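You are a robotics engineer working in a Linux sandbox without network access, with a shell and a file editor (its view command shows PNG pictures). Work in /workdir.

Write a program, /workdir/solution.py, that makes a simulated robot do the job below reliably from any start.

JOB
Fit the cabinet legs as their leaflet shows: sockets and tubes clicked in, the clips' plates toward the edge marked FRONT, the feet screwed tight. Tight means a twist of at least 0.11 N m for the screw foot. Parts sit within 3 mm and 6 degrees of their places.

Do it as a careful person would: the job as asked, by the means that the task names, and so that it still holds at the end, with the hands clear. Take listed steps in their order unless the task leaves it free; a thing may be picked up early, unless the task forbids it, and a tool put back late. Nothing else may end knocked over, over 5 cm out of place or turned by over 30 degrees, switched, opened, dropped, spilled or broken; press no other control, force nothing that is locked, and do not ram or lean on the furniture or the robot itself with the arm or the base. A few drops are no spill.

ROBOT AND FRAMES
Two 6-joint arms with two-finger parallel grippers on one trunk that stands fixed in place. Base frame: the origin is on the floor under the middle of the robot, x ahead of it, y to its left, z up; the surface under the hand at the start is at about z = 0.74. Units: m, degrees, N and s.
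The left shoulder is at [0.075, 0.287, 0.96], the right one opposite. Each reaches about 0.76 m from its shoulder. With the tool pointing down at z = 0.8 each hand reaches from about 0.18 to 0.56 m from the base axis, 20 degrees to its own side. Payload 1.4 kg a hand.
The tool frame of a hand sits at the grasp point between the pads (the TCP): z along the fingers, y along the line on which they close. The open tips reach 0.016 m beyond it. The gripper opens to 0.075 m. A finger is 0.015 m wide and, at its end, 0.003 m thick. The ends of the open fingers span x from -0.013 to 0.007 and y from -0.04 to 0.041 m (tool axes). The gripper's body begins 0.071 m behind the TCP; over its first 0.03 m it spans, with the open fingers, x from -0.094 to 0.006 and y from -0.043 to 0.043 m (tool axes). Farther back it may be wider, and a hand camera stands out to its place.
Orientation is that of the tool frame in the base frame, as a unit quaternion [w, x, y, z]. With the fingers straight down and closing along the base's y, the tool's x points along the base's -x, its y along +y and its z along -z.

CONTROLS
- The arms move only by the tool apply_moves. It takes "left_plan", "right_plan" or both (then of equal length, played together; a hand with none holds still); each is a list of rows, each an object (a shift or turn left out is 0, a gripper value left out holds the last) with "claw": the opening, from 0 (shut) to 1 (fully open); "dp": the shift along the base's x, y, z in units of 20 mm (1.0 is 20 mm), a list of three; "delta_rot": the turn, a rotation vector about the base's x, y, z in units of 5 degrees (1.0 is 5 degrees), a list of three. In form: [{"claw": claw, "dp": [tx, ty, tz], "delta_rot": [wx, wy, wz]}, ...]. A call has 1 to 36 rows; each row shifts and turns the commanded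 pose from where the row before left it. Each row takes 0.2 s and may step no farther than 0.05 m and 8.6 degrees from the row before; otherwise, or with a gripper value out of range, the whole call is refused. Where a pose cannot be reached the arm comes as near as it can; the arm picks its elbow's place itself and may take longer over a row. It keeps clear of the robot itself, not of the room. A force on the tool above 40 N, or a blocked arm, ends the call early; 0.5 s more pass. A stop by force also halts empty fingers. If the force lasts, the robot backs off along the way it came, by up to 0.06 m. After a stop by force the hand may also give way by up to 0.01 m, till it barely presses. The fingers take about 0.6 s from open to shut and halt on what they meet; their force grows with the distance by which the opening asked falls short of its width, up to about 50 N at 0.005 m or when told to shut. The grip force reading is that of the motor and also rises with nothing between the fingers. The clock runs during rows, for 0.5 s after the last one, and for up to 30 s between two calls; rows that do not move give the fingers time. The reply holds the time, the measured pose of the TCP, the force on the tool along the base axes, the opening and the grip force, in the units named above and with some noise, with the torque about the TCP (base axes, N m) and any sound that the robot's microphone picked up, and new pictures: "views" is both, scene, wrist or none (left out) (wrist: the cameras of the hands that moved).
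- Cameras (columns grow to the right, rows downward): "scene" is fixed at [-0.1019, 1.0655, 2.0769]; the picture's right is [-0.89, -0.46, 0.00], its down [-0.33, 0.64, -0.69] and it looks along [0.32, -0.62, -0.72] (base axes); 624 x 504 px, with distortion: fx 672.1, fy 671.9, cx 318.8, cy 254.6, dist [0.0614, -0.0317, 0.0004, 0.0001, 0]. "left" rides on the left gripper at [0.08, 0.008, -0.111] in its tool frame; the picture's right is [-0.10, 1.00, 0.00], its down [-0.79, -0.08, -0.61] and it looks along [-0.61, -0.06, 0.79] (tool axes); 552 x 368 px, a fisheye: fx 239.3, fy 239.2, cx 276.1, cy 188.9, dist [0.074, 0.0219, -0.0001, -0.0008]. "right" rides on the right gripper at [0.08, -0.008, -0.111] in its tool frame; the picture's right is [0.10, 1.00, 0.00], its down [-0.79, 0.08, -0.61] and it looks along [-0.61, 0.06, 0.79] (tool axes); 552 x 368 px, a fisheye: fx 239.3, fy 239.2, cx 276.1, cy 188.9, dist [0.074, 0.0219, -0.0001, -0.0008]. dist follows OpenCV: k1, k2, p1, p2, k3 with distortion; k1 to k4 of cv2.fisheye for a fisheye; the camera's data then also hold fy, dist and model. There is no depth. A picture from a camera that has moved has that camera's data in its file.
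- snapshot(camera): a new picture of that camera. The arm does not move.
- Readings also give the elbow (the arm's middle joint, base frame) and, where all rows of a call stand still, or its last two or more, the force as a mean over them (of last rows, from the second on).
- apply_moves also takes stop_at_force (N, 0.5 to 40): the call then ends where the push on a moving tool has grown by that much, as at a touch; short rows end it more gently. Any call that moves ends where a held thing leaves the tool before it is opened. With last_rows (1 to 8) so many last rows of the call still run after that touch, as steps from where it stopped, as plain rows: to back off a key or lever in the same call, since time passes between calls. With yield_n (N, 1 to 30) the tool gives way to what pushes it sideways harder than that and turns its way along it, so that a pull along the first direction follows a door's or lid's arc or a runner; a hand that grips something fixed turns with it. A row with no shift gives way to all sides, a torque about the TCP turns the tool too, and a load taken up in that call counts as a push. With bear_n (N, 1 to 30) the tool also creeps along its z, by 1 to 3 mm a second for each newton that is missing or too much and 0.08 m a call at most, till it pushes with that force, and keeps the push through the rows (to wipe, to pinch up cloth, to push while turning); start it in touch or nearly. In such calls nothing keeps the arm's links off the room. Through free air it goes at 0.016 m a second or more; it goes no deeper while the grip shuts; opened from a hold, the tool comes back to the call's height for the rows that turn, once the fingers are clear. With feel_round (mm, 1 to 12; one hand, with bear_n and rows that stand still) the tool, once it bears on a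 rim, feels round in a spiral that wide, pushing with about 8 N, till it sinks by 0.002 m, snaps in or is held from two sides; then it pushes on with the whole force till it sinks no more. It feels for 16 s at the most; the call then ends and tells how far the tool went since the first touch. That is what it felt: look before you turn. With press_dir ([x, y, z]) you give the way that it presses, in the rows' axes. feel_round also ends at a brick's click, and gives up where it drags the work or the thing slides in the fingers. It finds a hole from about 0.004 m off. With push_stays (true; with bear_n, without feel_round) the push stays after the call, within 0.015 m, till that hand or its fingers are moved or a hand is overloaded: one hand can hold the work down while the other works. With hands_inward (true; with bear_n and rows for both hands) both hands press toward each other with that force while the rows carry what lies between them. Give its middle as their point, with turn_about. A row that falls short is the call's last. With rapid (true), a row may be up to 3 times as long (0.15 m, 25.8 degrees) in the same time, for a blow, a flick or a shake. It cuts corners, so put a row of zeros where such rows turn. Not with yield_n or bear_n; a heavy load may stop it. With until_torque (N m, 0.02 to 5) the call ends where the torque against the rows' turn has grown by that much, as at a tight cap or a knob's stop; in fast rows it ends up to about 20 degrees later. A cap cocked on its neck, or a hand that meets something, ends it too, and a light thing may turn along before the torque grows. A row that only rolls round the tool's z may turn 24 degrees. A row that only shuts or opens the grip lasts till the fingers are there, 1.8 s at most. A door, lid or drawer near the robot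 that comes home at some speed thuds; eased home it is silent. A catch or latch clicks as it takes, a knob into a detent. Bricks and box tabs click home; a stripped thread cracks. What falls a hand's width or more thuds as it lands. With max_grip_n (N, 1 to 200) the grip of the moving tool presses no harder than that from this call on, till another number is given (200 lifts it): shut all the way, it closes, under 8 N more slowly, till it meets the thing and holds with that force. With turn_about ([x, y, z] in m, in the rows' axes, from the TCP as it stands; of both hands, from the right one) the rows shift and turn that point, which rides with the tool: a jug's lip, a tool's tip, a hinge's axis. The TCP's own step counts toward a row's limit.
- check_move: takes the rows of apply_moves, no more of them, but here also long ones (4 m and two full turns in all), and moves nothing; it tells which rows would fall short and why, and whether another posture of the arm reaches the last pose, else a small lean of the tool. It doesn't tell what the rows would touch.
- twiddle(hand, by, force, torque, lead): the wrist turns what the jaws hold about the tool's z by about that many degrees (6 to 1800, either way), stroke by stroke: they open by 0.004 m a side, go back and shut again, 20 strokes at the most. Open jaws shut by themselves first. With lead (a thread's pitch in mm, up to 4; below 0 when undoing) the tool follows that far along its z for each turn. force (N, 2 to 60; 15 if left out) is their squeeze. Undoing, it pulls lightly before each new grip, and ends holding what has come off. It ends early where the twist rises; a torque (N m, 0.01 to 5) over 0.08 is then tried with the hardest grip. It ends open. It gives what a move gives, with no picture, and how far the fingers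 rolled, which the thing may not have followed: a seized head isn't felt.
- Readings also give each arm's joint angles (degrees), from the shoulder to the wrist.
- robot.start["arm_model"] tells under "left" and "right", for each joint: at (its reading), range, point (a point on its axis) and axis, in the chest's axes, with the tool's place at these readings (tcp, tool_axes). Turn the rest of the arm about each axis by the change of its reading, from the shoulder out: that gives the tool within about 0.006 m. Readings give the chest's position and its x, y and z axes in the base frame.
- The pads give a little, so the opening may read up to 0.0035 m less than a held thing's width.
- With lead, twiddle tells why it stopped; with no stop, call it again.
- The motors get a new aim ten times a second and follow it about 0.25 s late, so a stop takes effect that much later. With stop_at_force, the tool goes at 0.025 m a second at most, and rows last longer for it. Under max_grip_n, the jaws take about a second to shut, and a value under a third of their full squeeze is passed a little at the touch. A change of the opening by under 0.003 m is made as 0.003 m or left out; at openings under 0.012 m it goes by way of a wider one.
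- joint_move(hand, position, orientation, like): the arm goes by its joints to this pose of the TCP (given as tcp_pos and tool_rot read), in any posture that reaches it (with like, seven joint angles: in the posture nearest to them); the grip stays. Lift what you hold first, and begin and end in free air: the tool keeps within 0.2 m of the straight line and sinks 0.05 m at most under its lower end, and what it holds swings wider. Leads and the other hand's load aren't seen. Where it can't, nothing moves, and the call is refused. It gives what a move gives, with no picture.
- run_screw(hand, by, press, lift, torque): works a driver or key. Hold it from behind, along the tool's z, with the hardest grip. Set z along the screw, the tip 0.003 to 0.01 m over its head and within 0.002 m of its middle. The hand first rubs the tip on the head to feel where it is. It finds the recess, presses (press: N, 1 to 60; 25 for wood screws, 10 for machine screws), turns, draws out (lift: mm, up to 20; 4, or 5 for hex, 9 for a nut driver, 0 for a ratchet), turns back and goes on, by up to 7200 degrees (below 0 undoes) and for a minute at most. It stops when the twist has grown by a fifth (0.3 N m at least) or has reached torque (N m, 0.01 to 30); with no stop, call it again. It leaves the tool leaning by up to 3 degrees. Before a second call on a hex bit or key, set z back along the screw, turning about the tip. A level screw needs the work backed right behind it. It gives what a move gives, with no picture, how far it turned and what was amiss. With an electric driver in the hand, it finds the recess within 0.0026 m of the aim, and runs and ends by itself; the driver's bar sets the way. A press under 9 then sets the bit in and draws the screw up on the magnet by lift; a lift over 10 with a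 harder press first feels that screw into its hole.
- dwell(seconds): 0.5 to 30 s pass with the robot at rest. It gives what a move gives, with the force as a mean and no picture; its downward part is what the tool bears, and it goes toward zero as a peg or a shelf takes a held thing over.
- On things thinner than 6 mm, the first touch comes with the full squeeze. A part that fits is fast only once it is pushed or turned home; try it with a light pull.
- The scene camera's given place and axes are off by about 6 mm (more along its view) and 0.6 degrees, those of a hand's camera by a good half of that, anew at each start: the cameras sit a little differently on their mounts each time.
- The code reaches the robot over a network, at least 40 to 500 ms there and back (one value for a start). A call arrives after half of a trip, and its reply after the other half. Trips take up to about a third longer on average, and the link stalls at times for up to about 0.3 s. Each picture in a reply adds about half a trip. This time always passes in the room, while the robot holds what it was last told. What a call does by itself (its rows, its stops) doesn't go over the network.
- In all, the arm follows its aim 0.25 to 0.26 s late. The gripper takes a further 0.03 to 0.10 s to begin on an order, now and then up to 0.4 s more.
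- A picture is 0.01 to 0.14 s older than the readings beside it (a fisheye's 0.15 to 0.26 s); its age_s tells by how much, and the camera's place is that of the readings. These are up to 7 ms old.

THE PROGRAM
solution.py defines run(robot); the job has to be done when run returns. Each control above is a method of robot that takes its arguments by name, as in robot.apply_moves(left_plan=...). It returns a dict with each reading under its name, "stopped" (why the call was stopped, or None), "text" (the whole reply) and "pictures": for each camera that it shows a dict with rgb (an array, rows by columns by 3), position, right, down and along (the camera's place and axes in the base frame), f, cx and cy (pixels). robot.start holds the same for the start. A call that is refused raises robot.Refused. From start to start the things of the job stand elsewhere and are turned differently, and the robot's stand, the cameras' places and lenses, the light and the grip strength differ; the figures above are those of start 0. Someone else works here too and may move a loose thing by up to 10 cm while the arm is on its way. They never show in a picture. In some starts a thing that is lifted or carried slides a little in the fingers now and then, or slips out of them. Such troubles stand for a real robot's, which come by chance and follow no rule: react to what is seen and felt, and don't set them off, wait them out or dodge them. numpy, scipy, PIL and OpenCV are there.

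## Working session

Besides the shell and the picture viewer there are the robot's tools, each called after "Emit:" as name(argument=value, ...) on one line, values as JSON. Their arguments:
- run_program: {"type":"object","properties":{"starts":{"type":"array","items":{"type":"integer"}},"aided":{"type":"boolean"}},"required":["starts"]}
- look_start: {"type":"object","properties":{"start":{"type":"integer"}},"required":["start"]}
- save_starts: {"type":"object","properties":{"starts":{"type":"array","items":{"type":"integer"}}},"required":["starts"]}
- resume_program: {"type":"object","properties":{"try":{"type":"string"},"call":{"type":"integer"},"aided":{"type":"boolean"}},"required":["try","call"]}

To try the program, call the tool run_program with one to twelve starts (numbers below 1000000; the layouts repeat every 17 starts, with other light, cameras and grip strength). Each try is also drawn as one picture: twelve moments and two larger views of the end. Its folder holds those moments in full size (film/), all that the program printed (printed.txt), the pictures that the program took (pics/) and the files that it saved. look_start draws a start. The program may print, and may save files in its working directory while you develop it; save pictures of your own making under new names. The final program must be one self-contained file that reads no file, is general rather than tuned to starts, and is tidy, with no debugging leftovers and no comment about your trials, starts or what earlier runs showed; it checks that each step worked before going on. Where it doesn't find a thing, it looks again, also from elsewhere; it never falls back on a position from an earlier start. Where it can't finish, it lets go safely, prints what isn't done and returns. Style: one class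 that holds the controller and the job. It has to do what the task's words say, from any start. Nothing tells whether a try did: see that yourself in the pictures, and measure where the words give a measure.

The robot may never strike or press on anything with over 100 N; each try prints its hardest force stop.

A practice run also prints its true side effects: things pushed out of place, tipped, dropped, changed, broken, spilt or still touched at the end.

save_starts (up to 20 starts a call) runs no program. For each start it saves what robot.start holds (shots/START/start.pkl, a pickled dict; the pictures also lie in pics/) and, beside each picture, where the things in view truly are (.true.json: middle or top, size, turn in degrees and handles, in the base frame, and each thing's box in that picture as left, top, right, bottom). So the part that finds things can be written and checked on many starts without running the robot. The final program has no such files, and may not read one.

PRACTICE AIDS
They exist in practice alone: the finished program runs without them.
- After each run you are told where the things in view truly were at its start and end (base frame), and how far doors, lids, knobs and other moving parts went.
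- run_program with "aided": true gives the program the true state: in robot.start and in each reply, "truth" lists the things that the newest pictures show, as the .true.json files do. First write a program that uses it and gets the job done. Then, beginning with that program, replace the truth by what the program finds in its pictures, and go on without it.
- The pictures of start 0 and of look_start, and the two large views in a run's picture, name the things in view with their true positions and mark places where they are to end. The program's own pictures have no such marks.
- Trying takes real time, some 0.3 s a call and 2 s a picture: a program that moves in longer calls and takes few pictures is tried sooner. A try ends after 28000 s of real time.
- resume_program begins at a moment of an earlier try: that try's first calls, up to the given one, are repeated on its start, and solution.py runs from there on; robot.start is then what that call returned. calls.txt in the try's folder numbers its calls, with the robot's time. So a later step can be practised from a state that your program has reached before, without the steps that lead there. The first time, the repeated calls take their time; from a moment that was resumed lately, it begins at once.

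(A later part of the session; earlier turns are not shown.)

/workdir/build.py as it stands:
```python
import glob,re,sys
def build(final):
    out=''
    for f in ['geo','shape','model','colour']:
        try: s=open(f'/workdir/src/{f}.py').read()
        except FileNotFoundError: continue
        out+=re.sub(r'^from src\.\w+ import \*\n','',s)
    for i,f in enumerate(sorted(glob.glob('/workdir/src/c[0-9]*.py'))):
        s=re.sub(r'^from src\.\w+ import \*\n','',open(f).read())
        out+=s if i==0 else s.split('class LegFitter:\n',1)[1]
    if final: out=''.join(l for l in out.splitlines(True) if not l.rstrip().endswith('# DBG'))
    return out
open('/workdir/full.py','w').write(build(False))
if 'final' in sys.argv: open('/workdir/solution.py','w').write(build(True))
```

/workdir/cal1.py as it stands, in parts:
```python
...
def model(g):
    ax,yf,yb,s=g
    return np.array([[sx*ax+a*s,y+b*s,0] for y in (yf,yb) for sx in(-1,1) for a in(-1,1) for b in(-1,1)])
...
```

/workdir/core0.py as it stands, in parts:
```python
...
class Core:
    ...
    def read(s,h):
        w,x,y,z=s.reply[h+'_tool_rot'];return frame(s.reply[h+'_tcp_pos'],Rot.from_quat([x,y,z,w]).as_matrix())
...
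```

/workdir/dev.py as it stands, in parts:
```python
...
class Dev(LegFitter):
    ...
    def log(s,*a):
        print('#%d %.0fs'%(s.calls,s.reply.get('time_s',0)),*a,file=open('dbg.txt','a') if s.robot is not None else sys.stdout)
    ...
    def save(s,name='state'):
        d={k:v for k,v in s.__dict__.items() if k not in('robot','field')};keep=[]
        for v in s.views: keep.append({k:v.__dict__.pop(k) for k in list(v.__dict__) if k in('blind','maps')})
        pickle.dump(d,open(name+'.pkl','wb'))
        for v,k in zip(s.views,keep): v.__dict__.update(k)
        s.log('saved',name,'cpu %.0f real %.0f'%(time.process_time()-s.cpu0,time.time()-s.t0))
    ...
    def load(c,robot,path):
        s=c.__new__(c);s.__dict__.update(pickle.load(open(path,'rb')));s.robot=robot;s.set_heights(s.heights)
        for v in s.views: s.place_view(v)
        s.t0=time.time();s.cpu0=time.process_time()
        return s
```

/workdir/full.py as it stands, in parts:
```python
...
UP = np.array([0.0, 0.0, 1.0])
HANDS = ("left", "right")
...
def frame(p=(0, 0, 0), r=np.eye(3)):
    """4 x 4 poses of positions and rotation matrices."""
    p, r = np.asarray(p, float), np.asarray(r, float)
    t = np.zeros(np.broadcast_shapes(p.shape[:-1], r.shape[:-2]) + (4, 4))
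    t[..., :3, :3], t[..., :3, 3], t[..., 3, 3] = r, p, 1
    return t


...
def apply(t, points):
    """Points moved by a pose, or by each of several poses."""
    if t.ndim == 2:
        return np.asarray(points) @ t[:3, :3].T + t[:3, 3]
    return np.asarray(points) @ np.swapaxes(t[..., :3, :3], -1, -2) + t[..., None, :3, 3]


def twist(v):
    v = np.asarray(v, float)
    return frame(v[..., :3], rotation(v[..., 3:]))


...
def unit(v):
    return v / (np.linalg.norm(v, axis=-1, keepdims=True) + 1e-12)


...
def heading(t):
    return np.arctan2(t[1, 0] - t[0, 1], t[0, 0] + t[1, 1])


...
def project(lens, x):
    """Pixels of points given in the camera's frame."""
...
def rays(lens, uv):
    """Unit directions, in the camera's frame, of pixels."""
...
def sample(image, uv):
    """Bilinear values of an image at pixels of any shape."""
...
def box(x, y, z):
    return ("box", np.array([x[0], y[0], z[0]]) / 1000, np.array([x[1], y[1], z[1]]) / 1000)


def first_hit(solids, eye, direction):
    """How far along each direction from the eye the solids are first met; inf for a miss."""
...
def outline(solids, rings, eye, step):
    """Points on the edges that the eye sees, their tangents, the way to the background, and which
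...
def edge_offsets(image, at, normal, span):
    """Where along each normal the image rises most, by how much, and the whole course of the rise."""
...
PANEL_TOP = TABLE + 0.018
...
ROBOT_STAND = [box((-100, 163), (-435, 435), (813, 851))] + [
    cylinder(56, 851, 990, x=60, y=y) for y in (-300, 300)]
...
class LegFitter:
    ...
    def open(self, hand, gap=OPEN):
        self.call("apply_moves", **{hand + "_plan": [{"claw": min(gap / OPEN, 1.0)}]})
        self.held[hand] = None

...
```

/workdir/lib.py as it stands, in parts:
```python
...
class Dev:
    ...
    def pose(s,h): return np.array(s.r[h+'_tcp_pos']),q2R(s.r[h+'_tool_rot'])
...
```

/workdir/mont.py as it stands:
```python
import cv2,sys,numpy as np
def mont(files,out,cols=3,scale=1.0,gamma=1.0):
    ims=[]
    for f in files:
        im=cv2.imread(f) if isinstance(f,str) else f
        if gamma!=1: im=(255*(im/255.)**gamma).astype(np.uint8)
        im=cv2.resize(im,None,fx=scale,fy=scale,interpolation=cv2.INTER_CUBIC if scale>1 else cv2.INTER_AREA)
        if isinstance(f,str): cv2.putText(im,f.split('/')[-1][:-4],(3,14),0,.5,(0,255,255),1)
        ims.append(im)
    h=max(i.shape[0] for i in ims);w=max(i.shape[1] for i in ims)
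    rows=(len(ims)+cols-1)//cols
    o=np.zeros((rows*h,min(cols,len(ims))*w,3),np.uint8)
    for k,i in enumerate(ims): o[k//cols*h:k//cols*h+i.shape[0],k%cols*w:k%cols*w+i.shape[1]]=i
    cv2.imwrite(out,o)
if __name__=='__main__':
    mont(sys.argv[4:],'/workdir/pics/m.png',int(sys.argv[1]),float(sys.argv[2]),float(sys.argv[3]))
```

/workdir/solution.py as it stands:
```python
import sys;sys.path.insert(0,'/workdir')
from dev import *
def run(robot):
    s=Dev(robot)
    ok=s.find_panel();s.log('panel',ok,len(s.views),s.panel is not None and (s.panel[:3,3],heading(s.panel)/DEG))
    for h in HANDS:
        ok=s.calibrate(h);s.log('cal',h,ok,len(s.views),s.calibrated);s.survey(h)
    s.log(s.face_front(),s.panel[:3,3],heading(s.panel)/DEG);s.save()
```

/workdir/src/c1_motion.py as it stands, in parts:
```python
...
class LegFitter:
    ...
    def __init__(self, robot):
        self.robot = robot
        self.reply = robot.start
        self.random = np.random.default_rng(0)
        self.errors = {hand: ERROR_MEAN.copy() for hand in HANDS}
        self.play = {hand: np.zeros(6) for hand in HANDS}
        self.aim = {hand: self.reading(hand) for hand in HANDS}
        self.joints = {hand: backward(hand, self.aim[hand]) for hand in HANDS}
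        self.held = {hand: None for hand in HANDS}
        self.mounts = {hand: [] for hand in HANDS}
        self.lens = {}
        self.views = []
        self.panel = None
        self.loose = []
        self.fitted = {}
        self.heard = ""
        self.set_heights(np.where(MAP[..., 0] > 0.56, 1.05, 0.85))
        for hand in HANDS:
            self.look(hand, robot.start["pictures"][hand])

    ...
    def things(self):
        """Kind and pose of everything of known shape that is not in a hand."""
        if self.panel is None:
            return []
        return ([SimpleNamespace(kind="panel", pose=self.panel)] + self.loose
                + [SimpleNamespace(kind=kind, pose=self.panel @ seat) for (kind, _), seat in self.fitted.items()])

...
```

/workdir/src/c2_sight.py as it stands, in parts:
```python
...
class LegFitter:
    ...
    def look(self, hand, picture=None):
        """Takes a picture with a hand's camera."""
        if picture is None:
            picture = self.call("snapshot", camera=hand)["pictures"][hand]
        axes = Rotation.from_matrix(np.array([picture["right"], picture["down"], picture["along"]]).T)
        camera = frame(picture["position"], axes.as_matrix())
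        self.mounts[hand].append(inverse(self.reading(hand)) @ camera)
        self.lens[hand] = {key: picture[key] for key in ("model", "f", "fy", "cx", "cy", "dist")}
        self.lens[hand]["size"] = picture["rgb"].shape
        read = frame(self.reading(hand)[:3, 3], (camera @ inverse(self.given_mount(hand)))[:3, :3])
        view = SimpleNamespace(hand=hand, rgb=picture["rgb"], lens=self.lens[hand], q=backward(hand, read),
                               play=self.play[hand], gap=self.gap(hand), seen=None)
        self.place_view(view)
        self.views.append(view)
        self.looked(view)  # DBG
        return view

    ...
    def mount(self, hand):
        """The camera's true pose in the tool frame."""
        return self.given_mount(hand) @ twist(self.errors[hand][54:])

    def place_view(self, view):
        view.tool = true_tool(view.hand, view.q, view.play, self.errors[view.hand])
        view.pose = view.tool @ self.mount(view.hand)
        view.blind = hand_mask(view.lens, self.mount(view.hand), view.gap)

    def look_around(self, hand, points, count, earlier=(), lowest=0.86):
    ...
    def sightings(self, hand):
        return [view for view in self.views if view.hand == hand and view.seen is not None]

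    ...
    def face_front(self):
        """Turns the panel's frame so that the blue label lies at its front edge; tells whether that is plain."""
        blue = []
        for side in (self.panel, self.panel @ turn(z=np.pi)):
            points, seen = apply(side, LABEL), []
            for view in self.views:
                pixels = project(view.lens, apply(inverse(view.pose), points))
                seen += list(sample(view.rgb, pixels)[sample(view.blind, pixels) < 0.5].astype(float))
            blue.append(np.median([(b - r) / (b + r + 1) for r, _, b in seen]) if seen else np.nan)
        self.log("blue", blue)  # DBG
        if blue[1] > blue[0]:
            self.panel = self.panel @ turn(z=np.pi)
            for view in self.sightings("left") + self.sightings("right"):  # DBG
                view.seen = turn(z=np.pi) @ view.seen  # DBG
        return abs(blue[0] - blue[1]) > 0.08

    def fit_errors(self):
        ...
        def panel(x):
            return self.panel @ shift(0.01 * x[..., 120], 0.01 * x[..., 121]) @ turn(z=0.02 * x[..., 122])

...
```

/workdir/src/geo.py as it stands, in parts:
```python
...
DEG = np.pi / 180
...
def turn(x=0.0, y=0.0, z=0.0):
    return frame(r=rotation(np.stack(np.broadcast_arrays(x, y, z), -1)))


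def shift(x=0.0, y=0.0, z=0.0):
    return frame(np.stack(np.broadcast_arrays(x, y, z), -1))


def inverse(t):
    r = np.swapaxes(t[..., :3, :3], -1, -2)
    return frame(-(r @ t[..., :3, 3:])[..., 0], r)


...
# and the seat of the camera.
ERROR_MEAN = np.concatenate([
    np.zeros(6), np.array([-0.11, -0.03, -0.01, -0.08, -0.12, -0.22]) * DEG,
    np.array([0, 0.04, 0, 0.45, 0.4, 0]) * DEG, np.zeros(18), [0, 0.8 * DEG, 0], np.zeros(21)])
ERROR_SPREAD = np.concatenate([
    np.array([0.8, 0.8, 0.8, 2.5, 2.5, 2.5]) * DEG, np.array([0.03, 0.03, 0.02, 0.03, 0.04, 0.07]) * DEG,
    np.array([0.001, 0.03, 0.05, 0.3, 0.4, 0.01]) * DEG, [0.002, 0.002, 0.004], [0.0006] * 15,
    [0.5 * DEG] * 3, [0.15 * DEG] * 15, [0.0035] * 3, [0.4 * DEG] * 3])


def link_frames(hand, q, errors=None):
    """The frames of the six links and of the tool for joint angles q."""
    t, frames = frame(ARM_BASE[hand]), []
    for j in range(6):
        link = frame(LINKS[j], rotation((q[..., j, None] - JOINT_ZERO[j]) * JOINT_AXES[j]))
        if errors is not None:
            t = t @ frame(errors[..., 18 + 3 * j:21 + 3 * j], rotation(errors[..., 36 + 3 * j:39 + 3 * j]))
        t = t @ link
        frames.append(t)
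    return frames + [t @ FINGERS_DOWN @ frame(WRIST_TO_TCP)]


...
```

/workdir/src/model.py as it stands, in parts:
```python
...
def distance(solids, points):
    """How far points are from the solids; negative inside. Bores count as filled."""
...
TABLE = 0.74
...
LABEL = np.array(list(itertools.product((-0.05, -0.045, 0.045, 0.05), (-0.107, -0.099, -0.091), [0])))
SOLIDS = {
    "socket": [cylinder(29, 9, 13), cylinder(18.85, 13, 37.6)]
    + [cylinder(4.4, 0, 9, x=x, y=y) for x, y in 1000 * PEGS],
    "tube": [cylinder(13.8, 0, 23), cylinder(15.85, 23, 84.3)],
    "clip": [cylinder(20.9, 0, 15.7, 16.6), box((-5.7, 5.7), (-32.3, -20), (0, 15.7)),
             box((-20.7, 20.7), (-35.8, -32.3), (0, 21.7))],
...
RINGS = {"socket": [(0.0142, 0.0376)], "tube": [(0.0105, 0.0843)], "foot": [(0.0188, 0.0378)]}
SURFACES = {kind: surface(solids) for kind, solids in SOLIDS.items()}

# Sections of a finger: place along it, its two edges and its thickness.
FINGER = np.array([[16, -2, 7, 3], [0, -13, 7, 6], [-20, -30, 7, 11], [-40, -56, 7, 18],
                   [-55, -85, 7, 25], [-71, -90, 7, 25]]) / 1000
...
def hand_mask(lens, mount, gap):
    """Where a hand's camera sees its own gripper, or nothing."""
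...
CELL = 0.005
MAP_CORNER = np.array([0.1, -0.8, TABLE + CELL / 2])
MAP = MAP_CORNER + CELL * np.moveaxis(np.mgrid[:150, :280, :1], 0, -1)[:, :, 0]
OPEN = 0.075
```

```bash
cd /workdir && python3 - <<'E'
p='src/geo.py';s=open(p).read()
a=s.index('ERROR_MEAN =');b=s.index('def link_frames')
s=s[:a]+'''ERROR_MEAN = np.concatenate([
    np.zeros(6), np.array([-0.07, -0.06, -0.01, -0.09, -0.13, -0.26]) * DEG,
    np.array([0, 0.05, 0, 0.4, 0.8, 0]) * DEG, [0, 0, -0.0025], np.zeros(15), [0, -0.76 * DEG, 0], np.zeros(21)])
ERROR_SPREAD = np.concatenate([
    np.array([1.6, 0.3, 0.3, 2.5, 2.0, 2.5]) * DEG, np.array([0.04, 0.02, 0.02, 0.06, 0.04, 0.18]) * DEG,
    np.array([0.001, 0.02, 0.03, 0.15, 0.45, 0.01]) * DEG, [0.002, 0.002, 0.0025], [0.0005] * 15,
    [0.3 * DEG] * 3, [0.15 * DEG] * 15, [0.0025, 0.0025, 0.0045], [0.25 * DEG] * 3])


'''+s[b:]
open(p,'w').write(s)
E
python3 build.py; mkdir -p sets; cat > prep_sets.py <<'E'
from dev import *
import glob,os
for p in sorted(glob.glob('runs/020_*/state.pkl')):
    s=Dev.load(None,p);s.fit_errors();st=p.split('start')[1].split('/')[0]
    tr={}
    for v in s.views:
        for t in v.truth: tr[(t['name'],tuple(t['centre']))]=t
    s.truths=list(tr.values());P=[t for t in s.truths if 'panel' in t['name']][0]
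    s.map=s.panel@inverse(shift(*P['centre'][:2],PANEL_TOP)@turn(z=P['yaw']*DEG))
    print(st,np.round(s.calibrated,2),len(s.truths),end=' ');s.save('sets/'+st)
print({t['name'] for t in s.truths});print([t for t in s.truths if 'foot' in t['name']][0])
E
python3 prep_sets.py | cut -c1-400
```

```text
34 [0.95 4.69] 18 #86 224s saved sets/34 cpu 0 real 0
35 [0.74 4.85] 19 #84 235s saved sets/35 cpu 0 real 0
36 [0.96 5.4 ] 18 #84 203s saved sets/36 cpu 0 real 0
37 [0.93 5.21] 19 #85 214s saved sets/37 cpu 0 real 0
38 [1.12 6.03] 19 #87 209s saved sets/38 cpu 0 real 0
39 [0.79 6.44] 19 #86 240s saved sets/39 cpu 0 real 0
40 [1.03 6.44] 19 #80 204s saved sets/40 cpu 0 real 0
41 [0.7  5.31] 20 #85 220s saved sets/41 cpu 0 real 0
43 [0.8  6.99] 19 #84 214s saved sets/43 cpu 0 real 0
44 [0.76 5.78] 18 #84 225s saved sets/44 cpu 0 real 0
45 [0.6  5.26] 20 #82 219s saved sets/45 cpu 0 real 0
49 [0.93 7.11] 20 #80 198s saved sets/49 cpu 0 real 0
{'leg socket', 'green lever breaker', 'leg tube', 'screw foot', 'yellow lever breaker', 'plinth clip', 'cabinet floor panel', 'cabinet leg leaflet', 'thick pine block'}
{'name': 'screw foot', 'centre': [0.59, -0.317, 0.759], 'size': [0.048, 0.048, 0.038], 'yaw': -96.0, 'tilt': 0, 'foot_top_z': [0.74, 0.778]}
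```

```bash
cd /workdir && cat > col2.py <<'E'
from dev import *
import glob
for p in sorted(glob.glob('sets/*.pkl'))[:12]:
    s=Dev.load(None,p)
    for h in HANDS:
        R={}
        for v in s.views:
            if v.hand!=h: continue
            im=cv2.GaussianBlur(v.rgb.astype(np.float32),(0,0),1)
            def col(P):
                u=project(v.lens,apply(inverse(v.pose),P));ok=(sample(v.blind,u)<.5)&np.isinf(first_hit(ROBOT_STAND,v.pose[:3,3],P-v.pose[:3,3]));return sample(im,u)[ok]
            g=np.array([[x,y,0] for x in np.linspace(-.09,.09,7) for y in np.linspace(-.06,.09,7)])
            c=col(apply(s.panel,g))
            if len(c)>10: R.setdefault('pan',[]).append(np.median(c,0))
            ring=np.array([[x,y,-.018] for x in np.linspace(-.2,.2,21) for y in (-.15,.15)]+[[x,y,-.018] for x in(-.2,.2) for y in np.linspace(-.15,.15,15)])
            c=col(apply(s.panel,ring))
            if len(c)>15: R.setdefault('tab',[]).append(np.median(c,0))
            for t in s.truths:
                for k,dz in(('tube',0),('socket',.003),('foot',.018),('block',.013)):
                    if k in t['name']:
                        c=col(apply(s.map,np.array([t['centre']]))+dz*UP)
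                        if len(c): R.setdefault(k,[]).append(c[0])
        out=''
        for k in('pan','tab','tube','socket','foot','block'):
            if k not in R: continue
            c=np.array(R[k]);a=100*(c[:,1]-(c[:,0]+c[:,2])/2)/(c.mean(1)+5);b=100*(c[:,0]-c[:,2])/(c.mean(1)+5);I=c.mean(1)
            mad=lambda x:1.5*np.median(abs(x-np.median(x)))
            out+=' %s %3.0f±%2.0f g%3.0f±%.0f w%3.0f±%.0f'%(k[:3],np.median(I),mad(I),np.median(a),mad(a),np.median(b),mad(b))
        print(p[5:7],h[0],out)
E
python3 col2.py
```

```text
34 l  pan 148± 6 g -0±0 w 21±0 tab  81± 7 g  9±1 w 19±2 tub  13± 7 g  1±4 w 26±6 soc  32±10 g  2±3 w 15±3 foo  45± 7 g -1±1 w 16±2 blo 128± 8 g  2±0 w 56±3
34 r  pan 147± 7 g -0±0 w 19±1 tab  82± 6 g  9±1 w 15±1 tub  20± 5 g -1±2 w 19±3 soc  40± 8 g -0±1 w  7±2 foo  39± 5 g -2±1 w 13±1 blo 124± 6 g  2±0 w 57±2
35 l  pan 153± 8 g  1±0 w  6±1 tab  91± 6 g 11±1 w  3±1 tub  24±14 g  1±3 w  2±5 soc  34±10 g  4±3 w -0±4 foo  49± 7 g -0±1 w -1±1 blo 141±12 g  5±0 w 41±2
35 r  pan 150± 9 g  2±0 w 13±1 tab  92±10 g 11±1 w 10±1 tub  28±13 g  1±1 w 10±4 soc  42±10 g  1±1 w  2±3 foo  45± 9 g -0±1 w  7±2 blo 138±10 g  4±0 w 51±3
36 l  pan 191± 7 g  1±0 w 21±1 tab 109± 7 g 11±1 w 20±2 tub  26±13 g  3±4 w 24±7 soc  43±14 g  4±4 w 17±4 foo  69±20 g  1±2 w 17±2 blo 176±10 g  3±0 w 53±3
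36 r  pan 162±15 g -0±0 w 27±1 tab  96± 7 g 10±0 w 25±1 tub  25± 8 g -1±2 w 29±4 soc  47±14 g -0±1 w 17±3 foo  47±14 g -2±1 w 24±3 blo 145±12 g  1±0 w 63±1
37 l  pan 159±11 g  1±0 w 16±1 tab  92± 6 g 10±1 w 14±1 tub  18± 9 g  1±3 w 20±7 soc  30±10 g  3±4 w 10±5 foo  49± 9 g -1±2 w 11±2 blo 133± 9 g  3±1 w 51±4
37 r  pan 143± 8 g -1±0 w 26±1 tab  86±11 g  9±1 w 23±1 tub  20± 8 g -2±1 w 28±5 soc  40±12 g -1±1 w 16±3 foo  40± 6 g -3±1 w 23±3 blo 130± 6 g  1±0 w 63±3
38 l  pan 135± 6 g  2±0 w 22±1 tab  70± 3 g 11±1 w 18±1 tub  14± 8 g  2±3 w 26±8 soc  29± 6 g  4±3 w 17±4 foo  42±10 g  1±3 w 18±4 blo 125± 4 g  3±1 w 57±2
38 r  pan 138± 8 g  4±0 w 13±0 tab  76±10 g 13±1 w  9±4 tub  17± 8 g  3±3 w 12±8 soc  37± 9 g  4±2 w  2±4 foo  34±11 g  2±1 w  6±2 blo 120± 6 g  6±0 w 51±2
39 l  pan 177± 6 g -0±0 w 15±1 tab 100± 8 g  9±2 w 13±2 tub  32±15 g -1±2 w 12±4 soc  41±12 g  3±2 w 10±3 foo  62±15 g -2±2 w  8±2 blo 163± 5 g  2±0 w 48±2
39 r  pan 193±15 g  2±0 w  6±0 tab 109±10 g 12±1 w  1±2 tub  51±14 g  1±1 w  1±6 soc  54±15 g  2±2 w -7±4 foo  53±10 g -0±1 w -4±1 blo 164±18 g  5±1 w 40±2
40 l  pan 185±10 g  2±0 w  8±1 tab 109± 6 g 12±1 w  5±1 tub  23±12 g  4±5 w  6±6 soc  41±19 g  3±4 w  0±3 foo  59±15 g  1±2 w  2±2 blo 164± 5 g  4±1 w 38±4
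40 r  pan 158± 6 g  2±0 w  4±0 tab 100±10 g 13±1 w  2±1 tub  23± 9 g  1±2 w -0±3 soc  46±14 g  2±1 w -7±2 foo  39± 8 g  1±1 w -3±2 blo 139± 8 g  6±1 w 41±2
41 l  pan 150± 7 g -0±0 w 18±1 tab  75± 8 g  8±1 w 17±3 tub  17± 9 g -0±4 w 22±7 soc  31± 7 g  2±3 w 14±4 foo  44±13 g -1±2 w 14±3 blo 135±10 g  2±0 w 53±2
41 r  pan 144± 6 g  1±0 w 19±0 tab  72± 4 g  9±2 w 19±3 tub  23± 5 g -1±2 w 19±3 soc  43±12 g  0±1 w  8±2 foo  43±13 g -1±1 w 13±3 blo 129±10 g  2±0 w 58±2
43 l  pan 157± 7 g  1±0 w 20±1 tab  88±11 g 11±0 w 17±2 tub  16± 7 g  5±3 w 25±7 soc  31± 9 g  4±3 w 15±3 foo  50± 7 g  0±1 w 12±2 blo 138± 4 g  4±0 w 54±1
43 r  pan 147±15 g  1±0 w 24±1 tab  87±11 g 11±2 w 20±1 tub  20± 5 g  2±2 w 21±2 soc  38± 7 g  2±2 w 12±5 foo  38± 6 g -1±1 w 17±3 blo 126± 7 g  3±0 w 60±1
44 l  pan 134± 7 g  3±0 w 16±1 tab  66±14 g 12±2 w 12±3 tub  13± 7 g  6±5 w 19±6 soc  27± 8 g  6±5 w 11±5 foo  41± 9 g  2±2 w 10±3 blo 119± 7 g  5±0 w 50±2
44 r  pan 145±10 g  1±0 w 18±1 tab  81±10 g 10±1 w 14±1 tub  18± 6 g -0±1 w 16±3 soc  36±11 g  0±2 w  8±5 foo  36± 9 g -1±1 w 11±2 blo 121± 5 g  3±0 w 55±2
45 l  pan 150± 7 g  0±0 w 12±1 tab  72±10 g  9±1 w  8±3 tub  16± 6 g -1±3 w 11±5 soc  26± 7 g  3±3 w  7±3 foo  42± 7 g -1±2 w  5±1 blo 122± 6 g  3±0 w 50±2
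45 r  pan 127± 6 g -0±0 w 19±1 tab  70± 9 g  9±1 w 15±1 tub  16± 4 g -2±1 w 18±4 soc  27± 7 g -1±2 w  8±6 foo  32± 8 g -3±1 w 11±2 blo 106± 7 g  1±0 w 57±3
49 l  pan 176±12 g -2±0 w 20±1 tab 100± 7 g  7±1 w 18±1 tub  26±22 g -3±2 w 19±7 soc  34± 9 g  2±3 w 15±4 foo  56±11 g -3±1 w 16±2 blo 159± 9 g  0±0 w 53±2
49 r  pan 162± 9 g -1±0 w 12±0 tab  98±10 g  9±1 w 10±1 tub  23±14 g -2±2 w  9±6 soc  50±19 g -1±2 w  1±2 foo  44± 7 g -3±1 w  6±2 blo 142±13 g  3±0 w 50±3
```

```bash
cd /workdir && cat > col3.py <<'E'
from dev import *
from mont import *
ims=[]
for st,i in((45,33),(44,17),(36,36),(41,16)):
    s=Dev.load(None,f'sets/{st}.pkl');v=s.views[i]
    g=np.array([[x,y,0] for x in np.linspace(-.09,.09,7) for y in np.linspace(-.06,.09,7)]);c=[]
    for w in s.sightings(v.hand):
        u=project(w.lens,apply(inverse(w.pose)@s.panel,g));c+=list(sample(w.rgb,u)[sample(w.blind,u)<.5])
    n=v.rgb/np.median(c,0).astype(np.float32);n=n.astype(np.float32)
    L=n.mean(2);G=cv2.GaussianBlur(n[...,1]-(n[...,0]+n[...,2])/2,(0,0),1.2);Ls=cv2.GaussianBlur(L,(0,0),1.2)
    u8=lambda x:np.repeat(np.clip(x*255,0,255).astype(np.uint8)[:250,...,None],3,2)
    ims+=[(np.clip(n*.8,0,1)**.8*255).astype(np.uint8)[:250,:,::-1],u8(G/(Ls+.05)*6+.3),u8(L+5*G)]
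mont(ims,'pics/m.png',3,1,1)
E
python3 col3.py
```

```text
(no output)
```

View /workdir/pics/m.png

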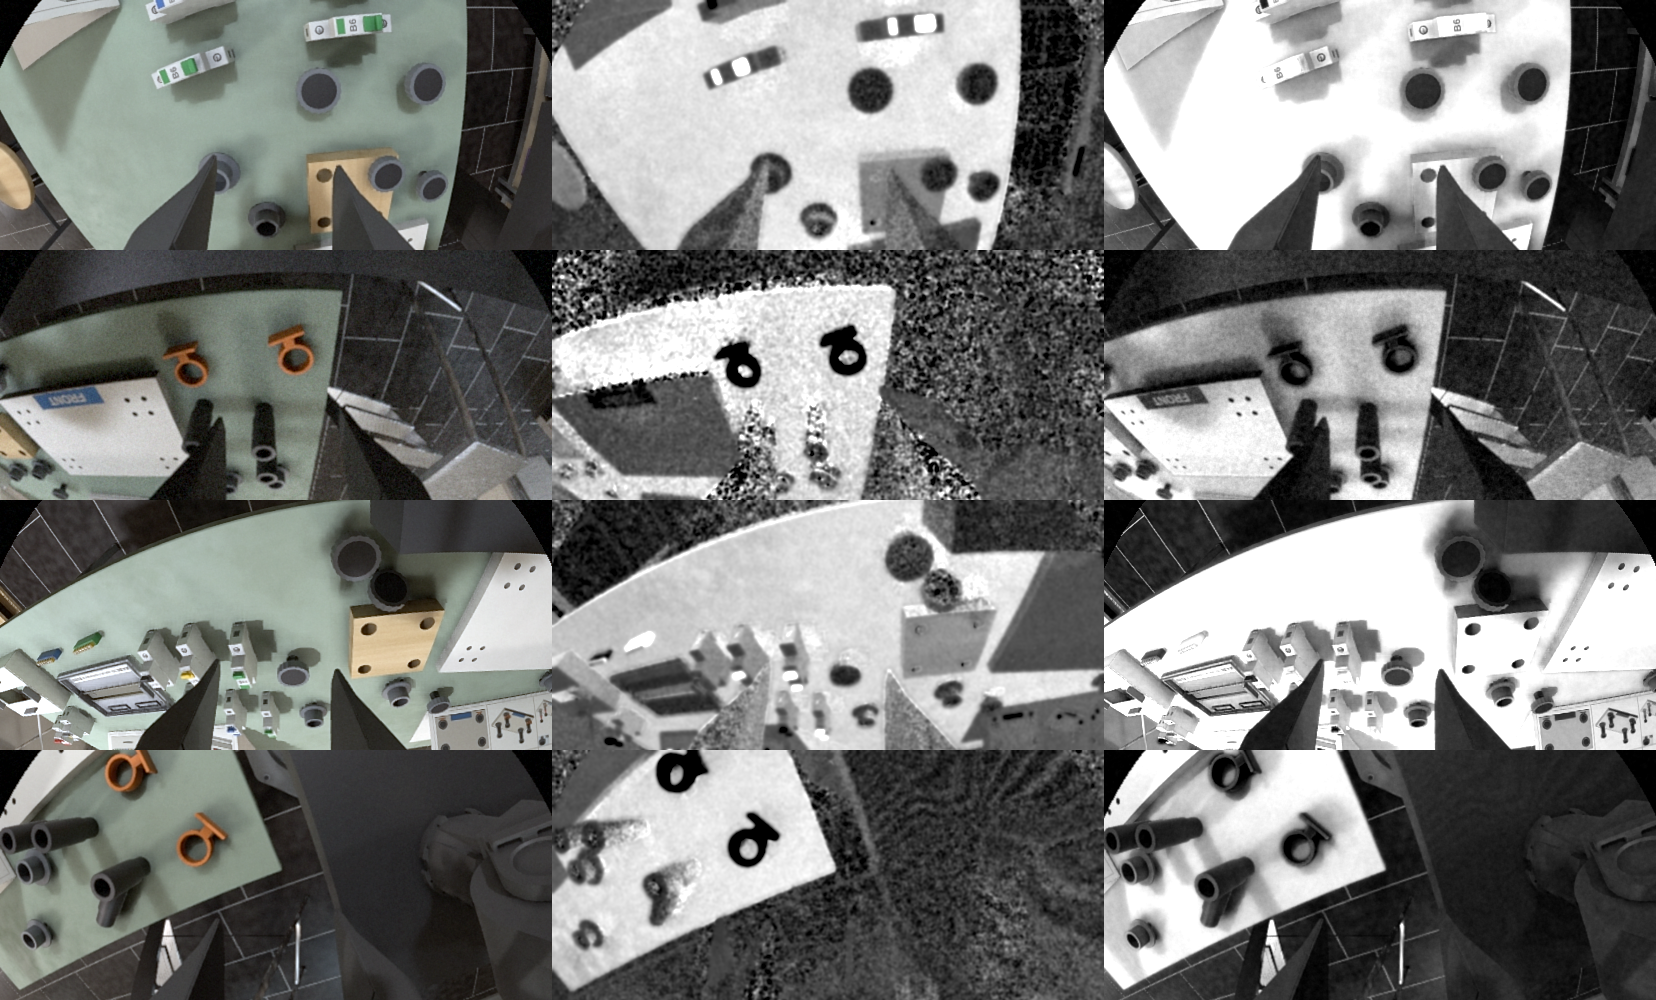

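```bash
cd /workdir && cat > src/colour.py <<'E'
from src.model import *


# ---------------------------------------------------------------- colours

def colour_maps(rgb, white):
    """For each colour of thing, an image that rises across its outline, and one that says where it is."""
    rgb = rgb.astype(np.float32) / white.astype(np.float32)
    red, green, blue = np.moveaxis(rgb, -1, 0)
    light, greenness = rgb.mean(2), cv2.GaussianBlur(green - (red + blue) / 2, (0, 0), 0.8)
    table = (greenness > 0.06 * light) & (greenness < 0.14 * light) & (light > 0.25)
    gain = 0.6 / np.percentile(light[table], 60) if table.sum() > 4000 else 1.0
    light, greenness, redness, warmth = (np.float32(gain) * a for a in (light, greenness, red - green, red - blue))
    edges = {"light": light, "grey": light + 3 * greenness + 1.5 * np.maximum(redness - 0.05, 0),
             "orange": 0.6 - redness, "wood": 0.6 - warmth, "white": 1.2 - light + 5 * greenness}
    light, greenness, redness, warmth, grey = (
        cv2.GaussianBlur(a, (0, 0), 0.8) for a in (light, greenness, redness, warmth, edges["grey"]))
    level = light + 0.05
    masks = {"grey": (0.56 - grey) / 0.14, "orange": (redness / level - 0.25) / 0.2,
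             "wood": np.minimum(warmth / level - 0.18, 0.3 - redness / level) / 0.08,
             "white": np.minimum((light - 0.4) / 0.1, (0.065 - greenness / level) / 0.02)}
    return edges, np.clip(np.stack([masks[colour] for colour in COLOURS], -1), 0, 1)
E
python3 - <<'E'
p='/workdir/src/model.py';s=open(p).read()
s=s.replace('''SURFACES = {kind''','''COLOURS = ("grey", "orange", "wood", "white")
COLOUR = {"socket": "grey", "tube": "grey", "foot": "grey", "clip": "orange", "block": "wood", "panel": "white"}
SURFACES = {kind''')
s=s.replace('''
# Sections of a finger''','''

def resting(kind, x=0.0, y=0.0, lift=0.0):
    """The pose of a thing turned by so many degrees, lying on a level surface with its middle over the origin."""
    pose = turn(x * DEG, y * DEG)
    points = apply(pose, SURFACES[kind])
    return shift(*-points.mean(0)[:2], lift - points[:, 2].min()) @ pose


# The ways each thing can lie, the proper one first, and in how many headings to look for it.
RESTS = {"socket": [(resting("socket"), 1), (resting("socket", 112), 12), (resting("socket", 180), 1)],
         "tube": [(resting("tube"), 1), (resting("tube", 90), 24)],
         "foot": [(resting("foot"), 1), (resting("foot", 59), 12), (resting("foot", 90), 12),
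                  (resting("foot", 180), 1), (resting("foot", lift=0.007), 1)],
         "clip": [(resting("clip"), 24), (resting("clip", 174), 24), (resting("clip", 90), 12),
                  (resting("clip", y=90), 12), (resting("clip", y=-90), 12)],
         "block": [(resting("block"), 28)]}
COUNTS = {"socket": 4, "tube": 4, "foot": 4, "clip": 2, "block": 1}

# Sections of a finger''')
s=s.replace('''MAP = MAP_CORNER + CELL * np.moveaxis(np.mgrid[:150, :280, :1], 0, -1)[:, :, 0]''','''SPACE = (MAP_CORNER + CELL * np.moveaxis(np.mgrid[:150, :280, :22], 0, -1)).astype(np.float32)
MAP = SPACE[:, :, 0].astype(float)''')
open(p,'w').write(s)

p='/workdir/src/c2_sight.py';s=open(p).read()
s=s.replace('''        self.views.append(view)
''','''        if self.white:
            self.develop(view)
        self.views.append(view)
''')
s=s.replace('''        view.blind = hand_mask(view.lens, self.mount(view.hand), view.gap)
''','''
    def develop(self, view):
        """Works out a picture's colours, and where the robot hides the table in it."""
        view.edges, view.masks = colour_maps(view.rgb, self.white[view.hand])
        rows, columns = view.rgb.shape[:2]
        ways = rays(view.lens, np.stack(np.meshgrid(np.arange(1, columns, 3), np.arange(1, rows, 3)), -1))
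        stand = np.isfinite(first_hit(ROBOT_STAND, view.pose[:3, 3], ways @ view.pose[:3, :3].T))
        stand = cv2.resize(cv2.dilate(stand.astype(np.float32), np.ones((5, 5))), (columns, rows))
        view.blind = np.maximum(stand, hand_mask(view.lens, self.mount(view.hand), view.gap))

    def colours_at(self, views, points):
        """The colours that the pictures show at the points, where the gripper does not hide them."""
        colours = [np.zeros((0, 3))]
        for view in views:
            pixels = project(view.lens, apply(inverse(view.pose), points))
            hidden = sample(hand_mask(view.lens, self.mount(view.hand), view.gap), pixels)
            colours.append(sample(view.rgb, pixels)[hidden < 0.5])
        return np.vstack(colours)

    def balance_colours(self):
        """Takes the panel's top for white."""
        points = apply(self.panel, 0.02 * np.mgrid[-4:5, -3:4, :1].reshape(3, -1).T)
        self.white = {hand: np.median(self.colours_at(self.sightings(hand), points), axis=0) for hand in HANDS}
        for view in self.views:
            self.develop(view)
''')
a=s.index("            points, seen = apply(side, LABEL), []");b=s.index('        self.log("blue"')
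s=s[:a]+'''            seen = self.colours_at(self.views, apply(side, LABEL))
            blue.append(np.median((seen[:, 2] - seen[:, 0]) / (seen[:, 2] + seen[:, 0] + 1)) if len(seen) else np.nan)
'''+s[b:]
open(p,'w').write(s)
p='/workdir/src/c1_motion.py';s=open(p).read()
s=s.replace("        self.lens = {}\n","        self.lens = {}\n        self.white = {}\n")
open(p,'w').write(s)
p='/workdir/dev.py';s=open(p).read()
s=s.replace("('blind','maps')","('blind','edges','masks')").replace("        for v in s.views: s.place_view(v)\n","        if getattr(s,'white',None):\n            for v in s.views: s.develop(v)\n")
open(p,'w').write(s)
E
cat > src/c3_find.py <<'E'
from src.colour import *


class LegFitter:

    # ------------------------------------------------------------ finding things

    def worth(self, view, points):
        """How well a picture shows the points, and their pixels."""
        local = apply(inverse(view.pose).astype(points.dtype), points)
        pixels, far = project(view.lens, local), np.linalg.norm(local, axis=-1)
        steep = np.clip(4 * ((view.pose[2, 3] - points[..., 2]) / far - 0.3), 0, 1)
        return (sample(view.blind, pixels) < 0.5) * np.minimum(1, 0.3 / far) ** 2 * steep, pixels

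    def best_views(self, views, thing, count):
        points = apply(thing.pose, SURFACES[thing.kind][::3])
        worth = np.array([self.worth(view, points)[0].mean() for view in views])
        return [views[i] for i in np.argsort(-worth)[:count] if worth[i] > 0.1]

    def contour(self, view, thing, others):
        """Points of a thing's outline that a picture should show, the image's normals there, and which are rings."""
        camera, eye = inverse(view.pose), view.pose[:3, 3]
        solids = [box((-170.2, 170.2), (-118.3, 118.3), (-0.5, 0))] if thing.kind == "panel" else SOLIDS[thing.kind]
        step = 0.006 if thing.kind in ("panel", "block") else 0.0025
        points, along, away, inner = outline(solids, RINGS.get(thing.kind, []), apply(inverse(thing.pose), eye), step)
        points, along, away = (apply(thing.pose, p) for p in (points, points + 1e-4 * along, points + 0.002 * away))
        pixels, along_px, away_px = (project(view.lens, apply(camera, p)) for p in (points, along, away))
        normals = unit(along_px - pixels)[:, ::-1] * [1, -1]
        normals *= np.sign(((away_px - pixels) * normals).sum(1))[:, None]
        keep = (sample(view.blind, pixels) < 0.5) & (points[:, 2] > TABLE + 0.001)
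        for other in others:
            if other is not thing and np.linalg.norm(other.pose[:2, 3] - thing.pose[:2, 3]) < 0.3:
                local = inverse(other.pose)
                hit = first_hit(SOLIDS[other.kind], apply(local, eye), (away - eye) @ local[:3, :3].T)
                keep &= hit > np.where((COLOUR[other.kind] == COLOUR[thing.kind]) & ~inner, 1e6, 0.995)
        return points[keep], normals[keep], inner[keep]

    def fit(self, things, views, spread, about=None, others=(), span=6):
        """The rigid move that best lays the things' outlines on the pictures' edges, and the share of them
        that then lie on an edge. The spread says how far it may shift and turn, in the given frame."""
        about = frame(things[0].pose[:3, 3]) if about is None else about
        spread = np.append(spread, 0.25) + 1e-9
        x, support, hessian = np.zeros(7), 0.0, np.diag(spread ** -2)
        for spans in ((span, span / 2 + 1), (3, 2, 2)):
            move = about @ twist(x[:6]) @ inverse(about)
            moved = [SimpleNamespace(kind=thing.kind, pose=move @ thing.pose) for thing in things]
            contours = [(view, thing.kind, *self.contour(view, thing, moved + list(others)))
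                        for view in views for thing in moved]
            contours = [contour for contour in contours if len(contour[2]) > 3]
            for width in spans if contours else ():
                moves = about @ twist(x[:6] + np.vstack([np.zeros(6), 1e-5 * np.eye(6)])) @ inverse(move @ about)
                hessian, gradient, met = np.diag(spread ** -2), -x / spread ** 2, []
                for view, kind, points, normals, inner in contours:
                    pixels = project(view.lens, apply(inverse(view.pose) @ moves, points))
                    jacobian = np.c_[((pixels[1:] - pixels[0]) * normals).sum(-1).T / 1e-5, np.where(inner, 0, 1)]
                    offsets, strength = edge_offsets(view.edges[COLOUR[kind]], pixels[0], normals, width)
                    if inner.any():
                        offsets[inner], strength[inner] = edge_offsets(view.edges["light"], pixels[0, inner],
                                                                       normals[inner], width)
                    offsets -= x[6] * jacobian[:, 6]
                    strength = np.clip(strength / 0.3, 0, 1)
                    weight = strength ** 2 / (1 + (3 * offsets / width) ** 2) ** 2
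                    hessian += jacobian.T @ (weight[:, None] * jacobian)
                    gradient += jacobian.T @ (weight * offsets)
                    met.append(strength * np.exp(-0.5 * (offsets / 0.8) ** 2))
                x = x + np.linalg.solve(hessian, gradient)
                support = np.concatenate(met).sum() / (sum(map(len, met)) + 10)
        self.fitted_by = x, np.sqrt(np.diag(np.linalg.inv(hessian)))  # DBG
        return about @ twist(x[:6]) @ inverse(about), support

    def refine(self, thing, views, others=(), lean=0.03):
        """Fits a loose thing to the pictures that show it best; tells how well it fits."""
        views = self.best_views(views, thing, 8)
        middle = frame(apply(thing.pose, SURFACES[thing.kind].mean(0)))
        heading_counts = thing.kind in ("clip", "block") or abs(thing.pose[2, 2]) < 0.95
        move, support = self.fit([thing], views, [0.005, 0.005, 0.001, lean, lean, 0.15 * heading_counts], middle,
                                 [other for other in others if other is not thing])
        thing.pose, thing.support = move @ thing.pose, support
        return support

    def votes(self, views, space):
        """For each point, the share of the pictures that show each colour there, and the pictures' weight."""
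        total, weight = np.zeros(space.shape[:-1] + (len(COLOURS),), np.float32), np.zeros(space.shape[:-1], np.float32)
        for view in views:
            near = self.worth(view, space[:, :, 0])[0] + self.worth(view, space[:, :, -1])[0] > 0.2
            worth, pixels = self.worth(view, space[near])
            total[near] += worth[..., None] * sample(view.masks, pixels)
            weight[near] += worth
        return total / (weight[..., None] + 0.05), weight

    def proposals(self, kind, votes, space, floor):
        """Poses in which a thing's shape matches the votes for its colour, the best first."""
        filled = np.clip((votes[..., COLOURS.index(COLOUR[kind])] - 0.45) / 0.45, 0, 1)
        half = int(np.ptp(SURFACES[kind], axis=0).max() * 0.75 / CELL) + 3
        cells = CELL * (np.moveaxis(np.mgrid[-half:half + 1, -half:half + 1, :space.shape[2]], 0, -1) + UP / 2)
        found = []
        for rest, count in RESTS[kind]:
            poses, scores = turn(z=np.arange(count) * 2 * np.pi / count) @ rest, []
            for pose in poses:
                depth = distance(SOLIDS[kind], apply(inverse(pose), cells))
                inside, shell = depth < 0, (depth > 0.004) & (depth < 0.011)
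                kernel = (inside / inside.sum() - 0.8 * shell / shell.sum()).astype(np.float32)
                scores.append(sum(cv2.filter2D(filled[:, :, z], -1, kernel[:, :, z])
                                  for z in np.flatnonzero(kernel.any((0, 1)))))
            scores = np.array(scores)
            peaks = (scores == ndimage.maximum_filter(scores, (max(count // 3, 1), 7, 7), mode="wrap")) & (scores > 0.3)
            for i, a, b in np.argwhere(peaks):
                place = space[a, b, 0, :2].astype(float)
                found.append(SimpleNamespace(kind=kind, pose=shift(*place, floor(place)) @ poses[i], score=scores[i, a, b]))
        return sorted(found, key=lambda thing: -thing.score)
E
python3 build.py; cat > p1.py <<'E'
from dev import *
import glob
def truth(s):
    out=[]
    for t in s.truths:
        k=[k for k in RESTS if k in t['name'].split()[-1]]
        if k: out.append(SimpleNamespace(kind=k[0],c=apply(s.map,np.array(t['centre'])),tilt=t['tilt'],yaw=t['yaw']+heading(s.map)/DEG))
    return out
def centre(t):
    S=SURFACES[t.kind];return apply(t.pose,(S.min(0)+S.max(0))/2)
if __name__=='__main__':
  for st in sys.argv[1:]:
    s=Dev.load(None,f'sets/{st}.pkl');s.balance_colours();T=truth(s);t0=time.time()
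    V,W=s.votes(s.views,SPACE);print('votes',time.time()-t0)
    for kind in RESTS:
        t0=time.time();P=s.proposals(kind,V,SPACE,lambda p:TABLE);t1=time.time()
        for p in P[:40]: s.refine(p,s.views)
        print(kind,len(P),'%.1f %.1f'%(t1-t0,time.time()-t1))
        for i,p in enumerate(P[:40]):
            t=min(T,key=lambda t:np.linalg.norm(t.c-centre(p)));d=np.linalg.norm(t.c-centre(p));tilt=np.arccos(p.pose[2,2])/DEG
            ok=t.kind==kind and d<.006 and abs(tilt-t.tilt)<10
            if ok or p.support>.35: print('  ','OK' if ok else '--',i,'%.2f %.2f'%(p.score,p.support),t.kind,t.tilt,'%.0f d%.1f'%(tilt,d*1e3))
E
python3 p1.py 40
```

```text
votes 1.5786857604980469
socket 363 0.5 1.8
   OK 1 0.72 0.36 socket 0 1 d4.3
   OK 7 0.70 0.45 socket 0 1 d2.7
   OK 10 0.70 0.40 socket 0 0 d2.6
   OK 22 0.68 0.38 socket 0 1 d1.2
tube 205 0.8 1.1
   OK 0 0.68 0.42 tube 90 91 d4.0
   OK 1 0.68 0.33 tube 90 91 d3.1
   OK 2 0.62 0.46 tube 0 0 d1.8
   OK 7 0.55 0.40 tube 0 1 d4.5
   OK 8 0.55 0.44 tube 0 0 d2.8
foot 688 0.9 1.2
   OK 0 0.72 0.31 foot 59 60 d1.8
   OK 4 0.66 0.47 foot 0 1 d0.2
   OK 36 0.59 0.40 foot 0 1 d1.1
clip 24 2.5 0.9
   OK 0 0.59 0.36 clip 0 0 d2.5
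   OK 1 0.55 0.42 clip 0 0 d4.2
block 4 0.7 0.1
   OK 0 0.60 0.27 block 0 1 d1.3
   OK 1 0.60 0.26 block 0 1 d1.5
   OK 2 0.59 0.26 block 0 1 d0.5
   OK 3 0.59 0.27 block 0 1 d0.9
```

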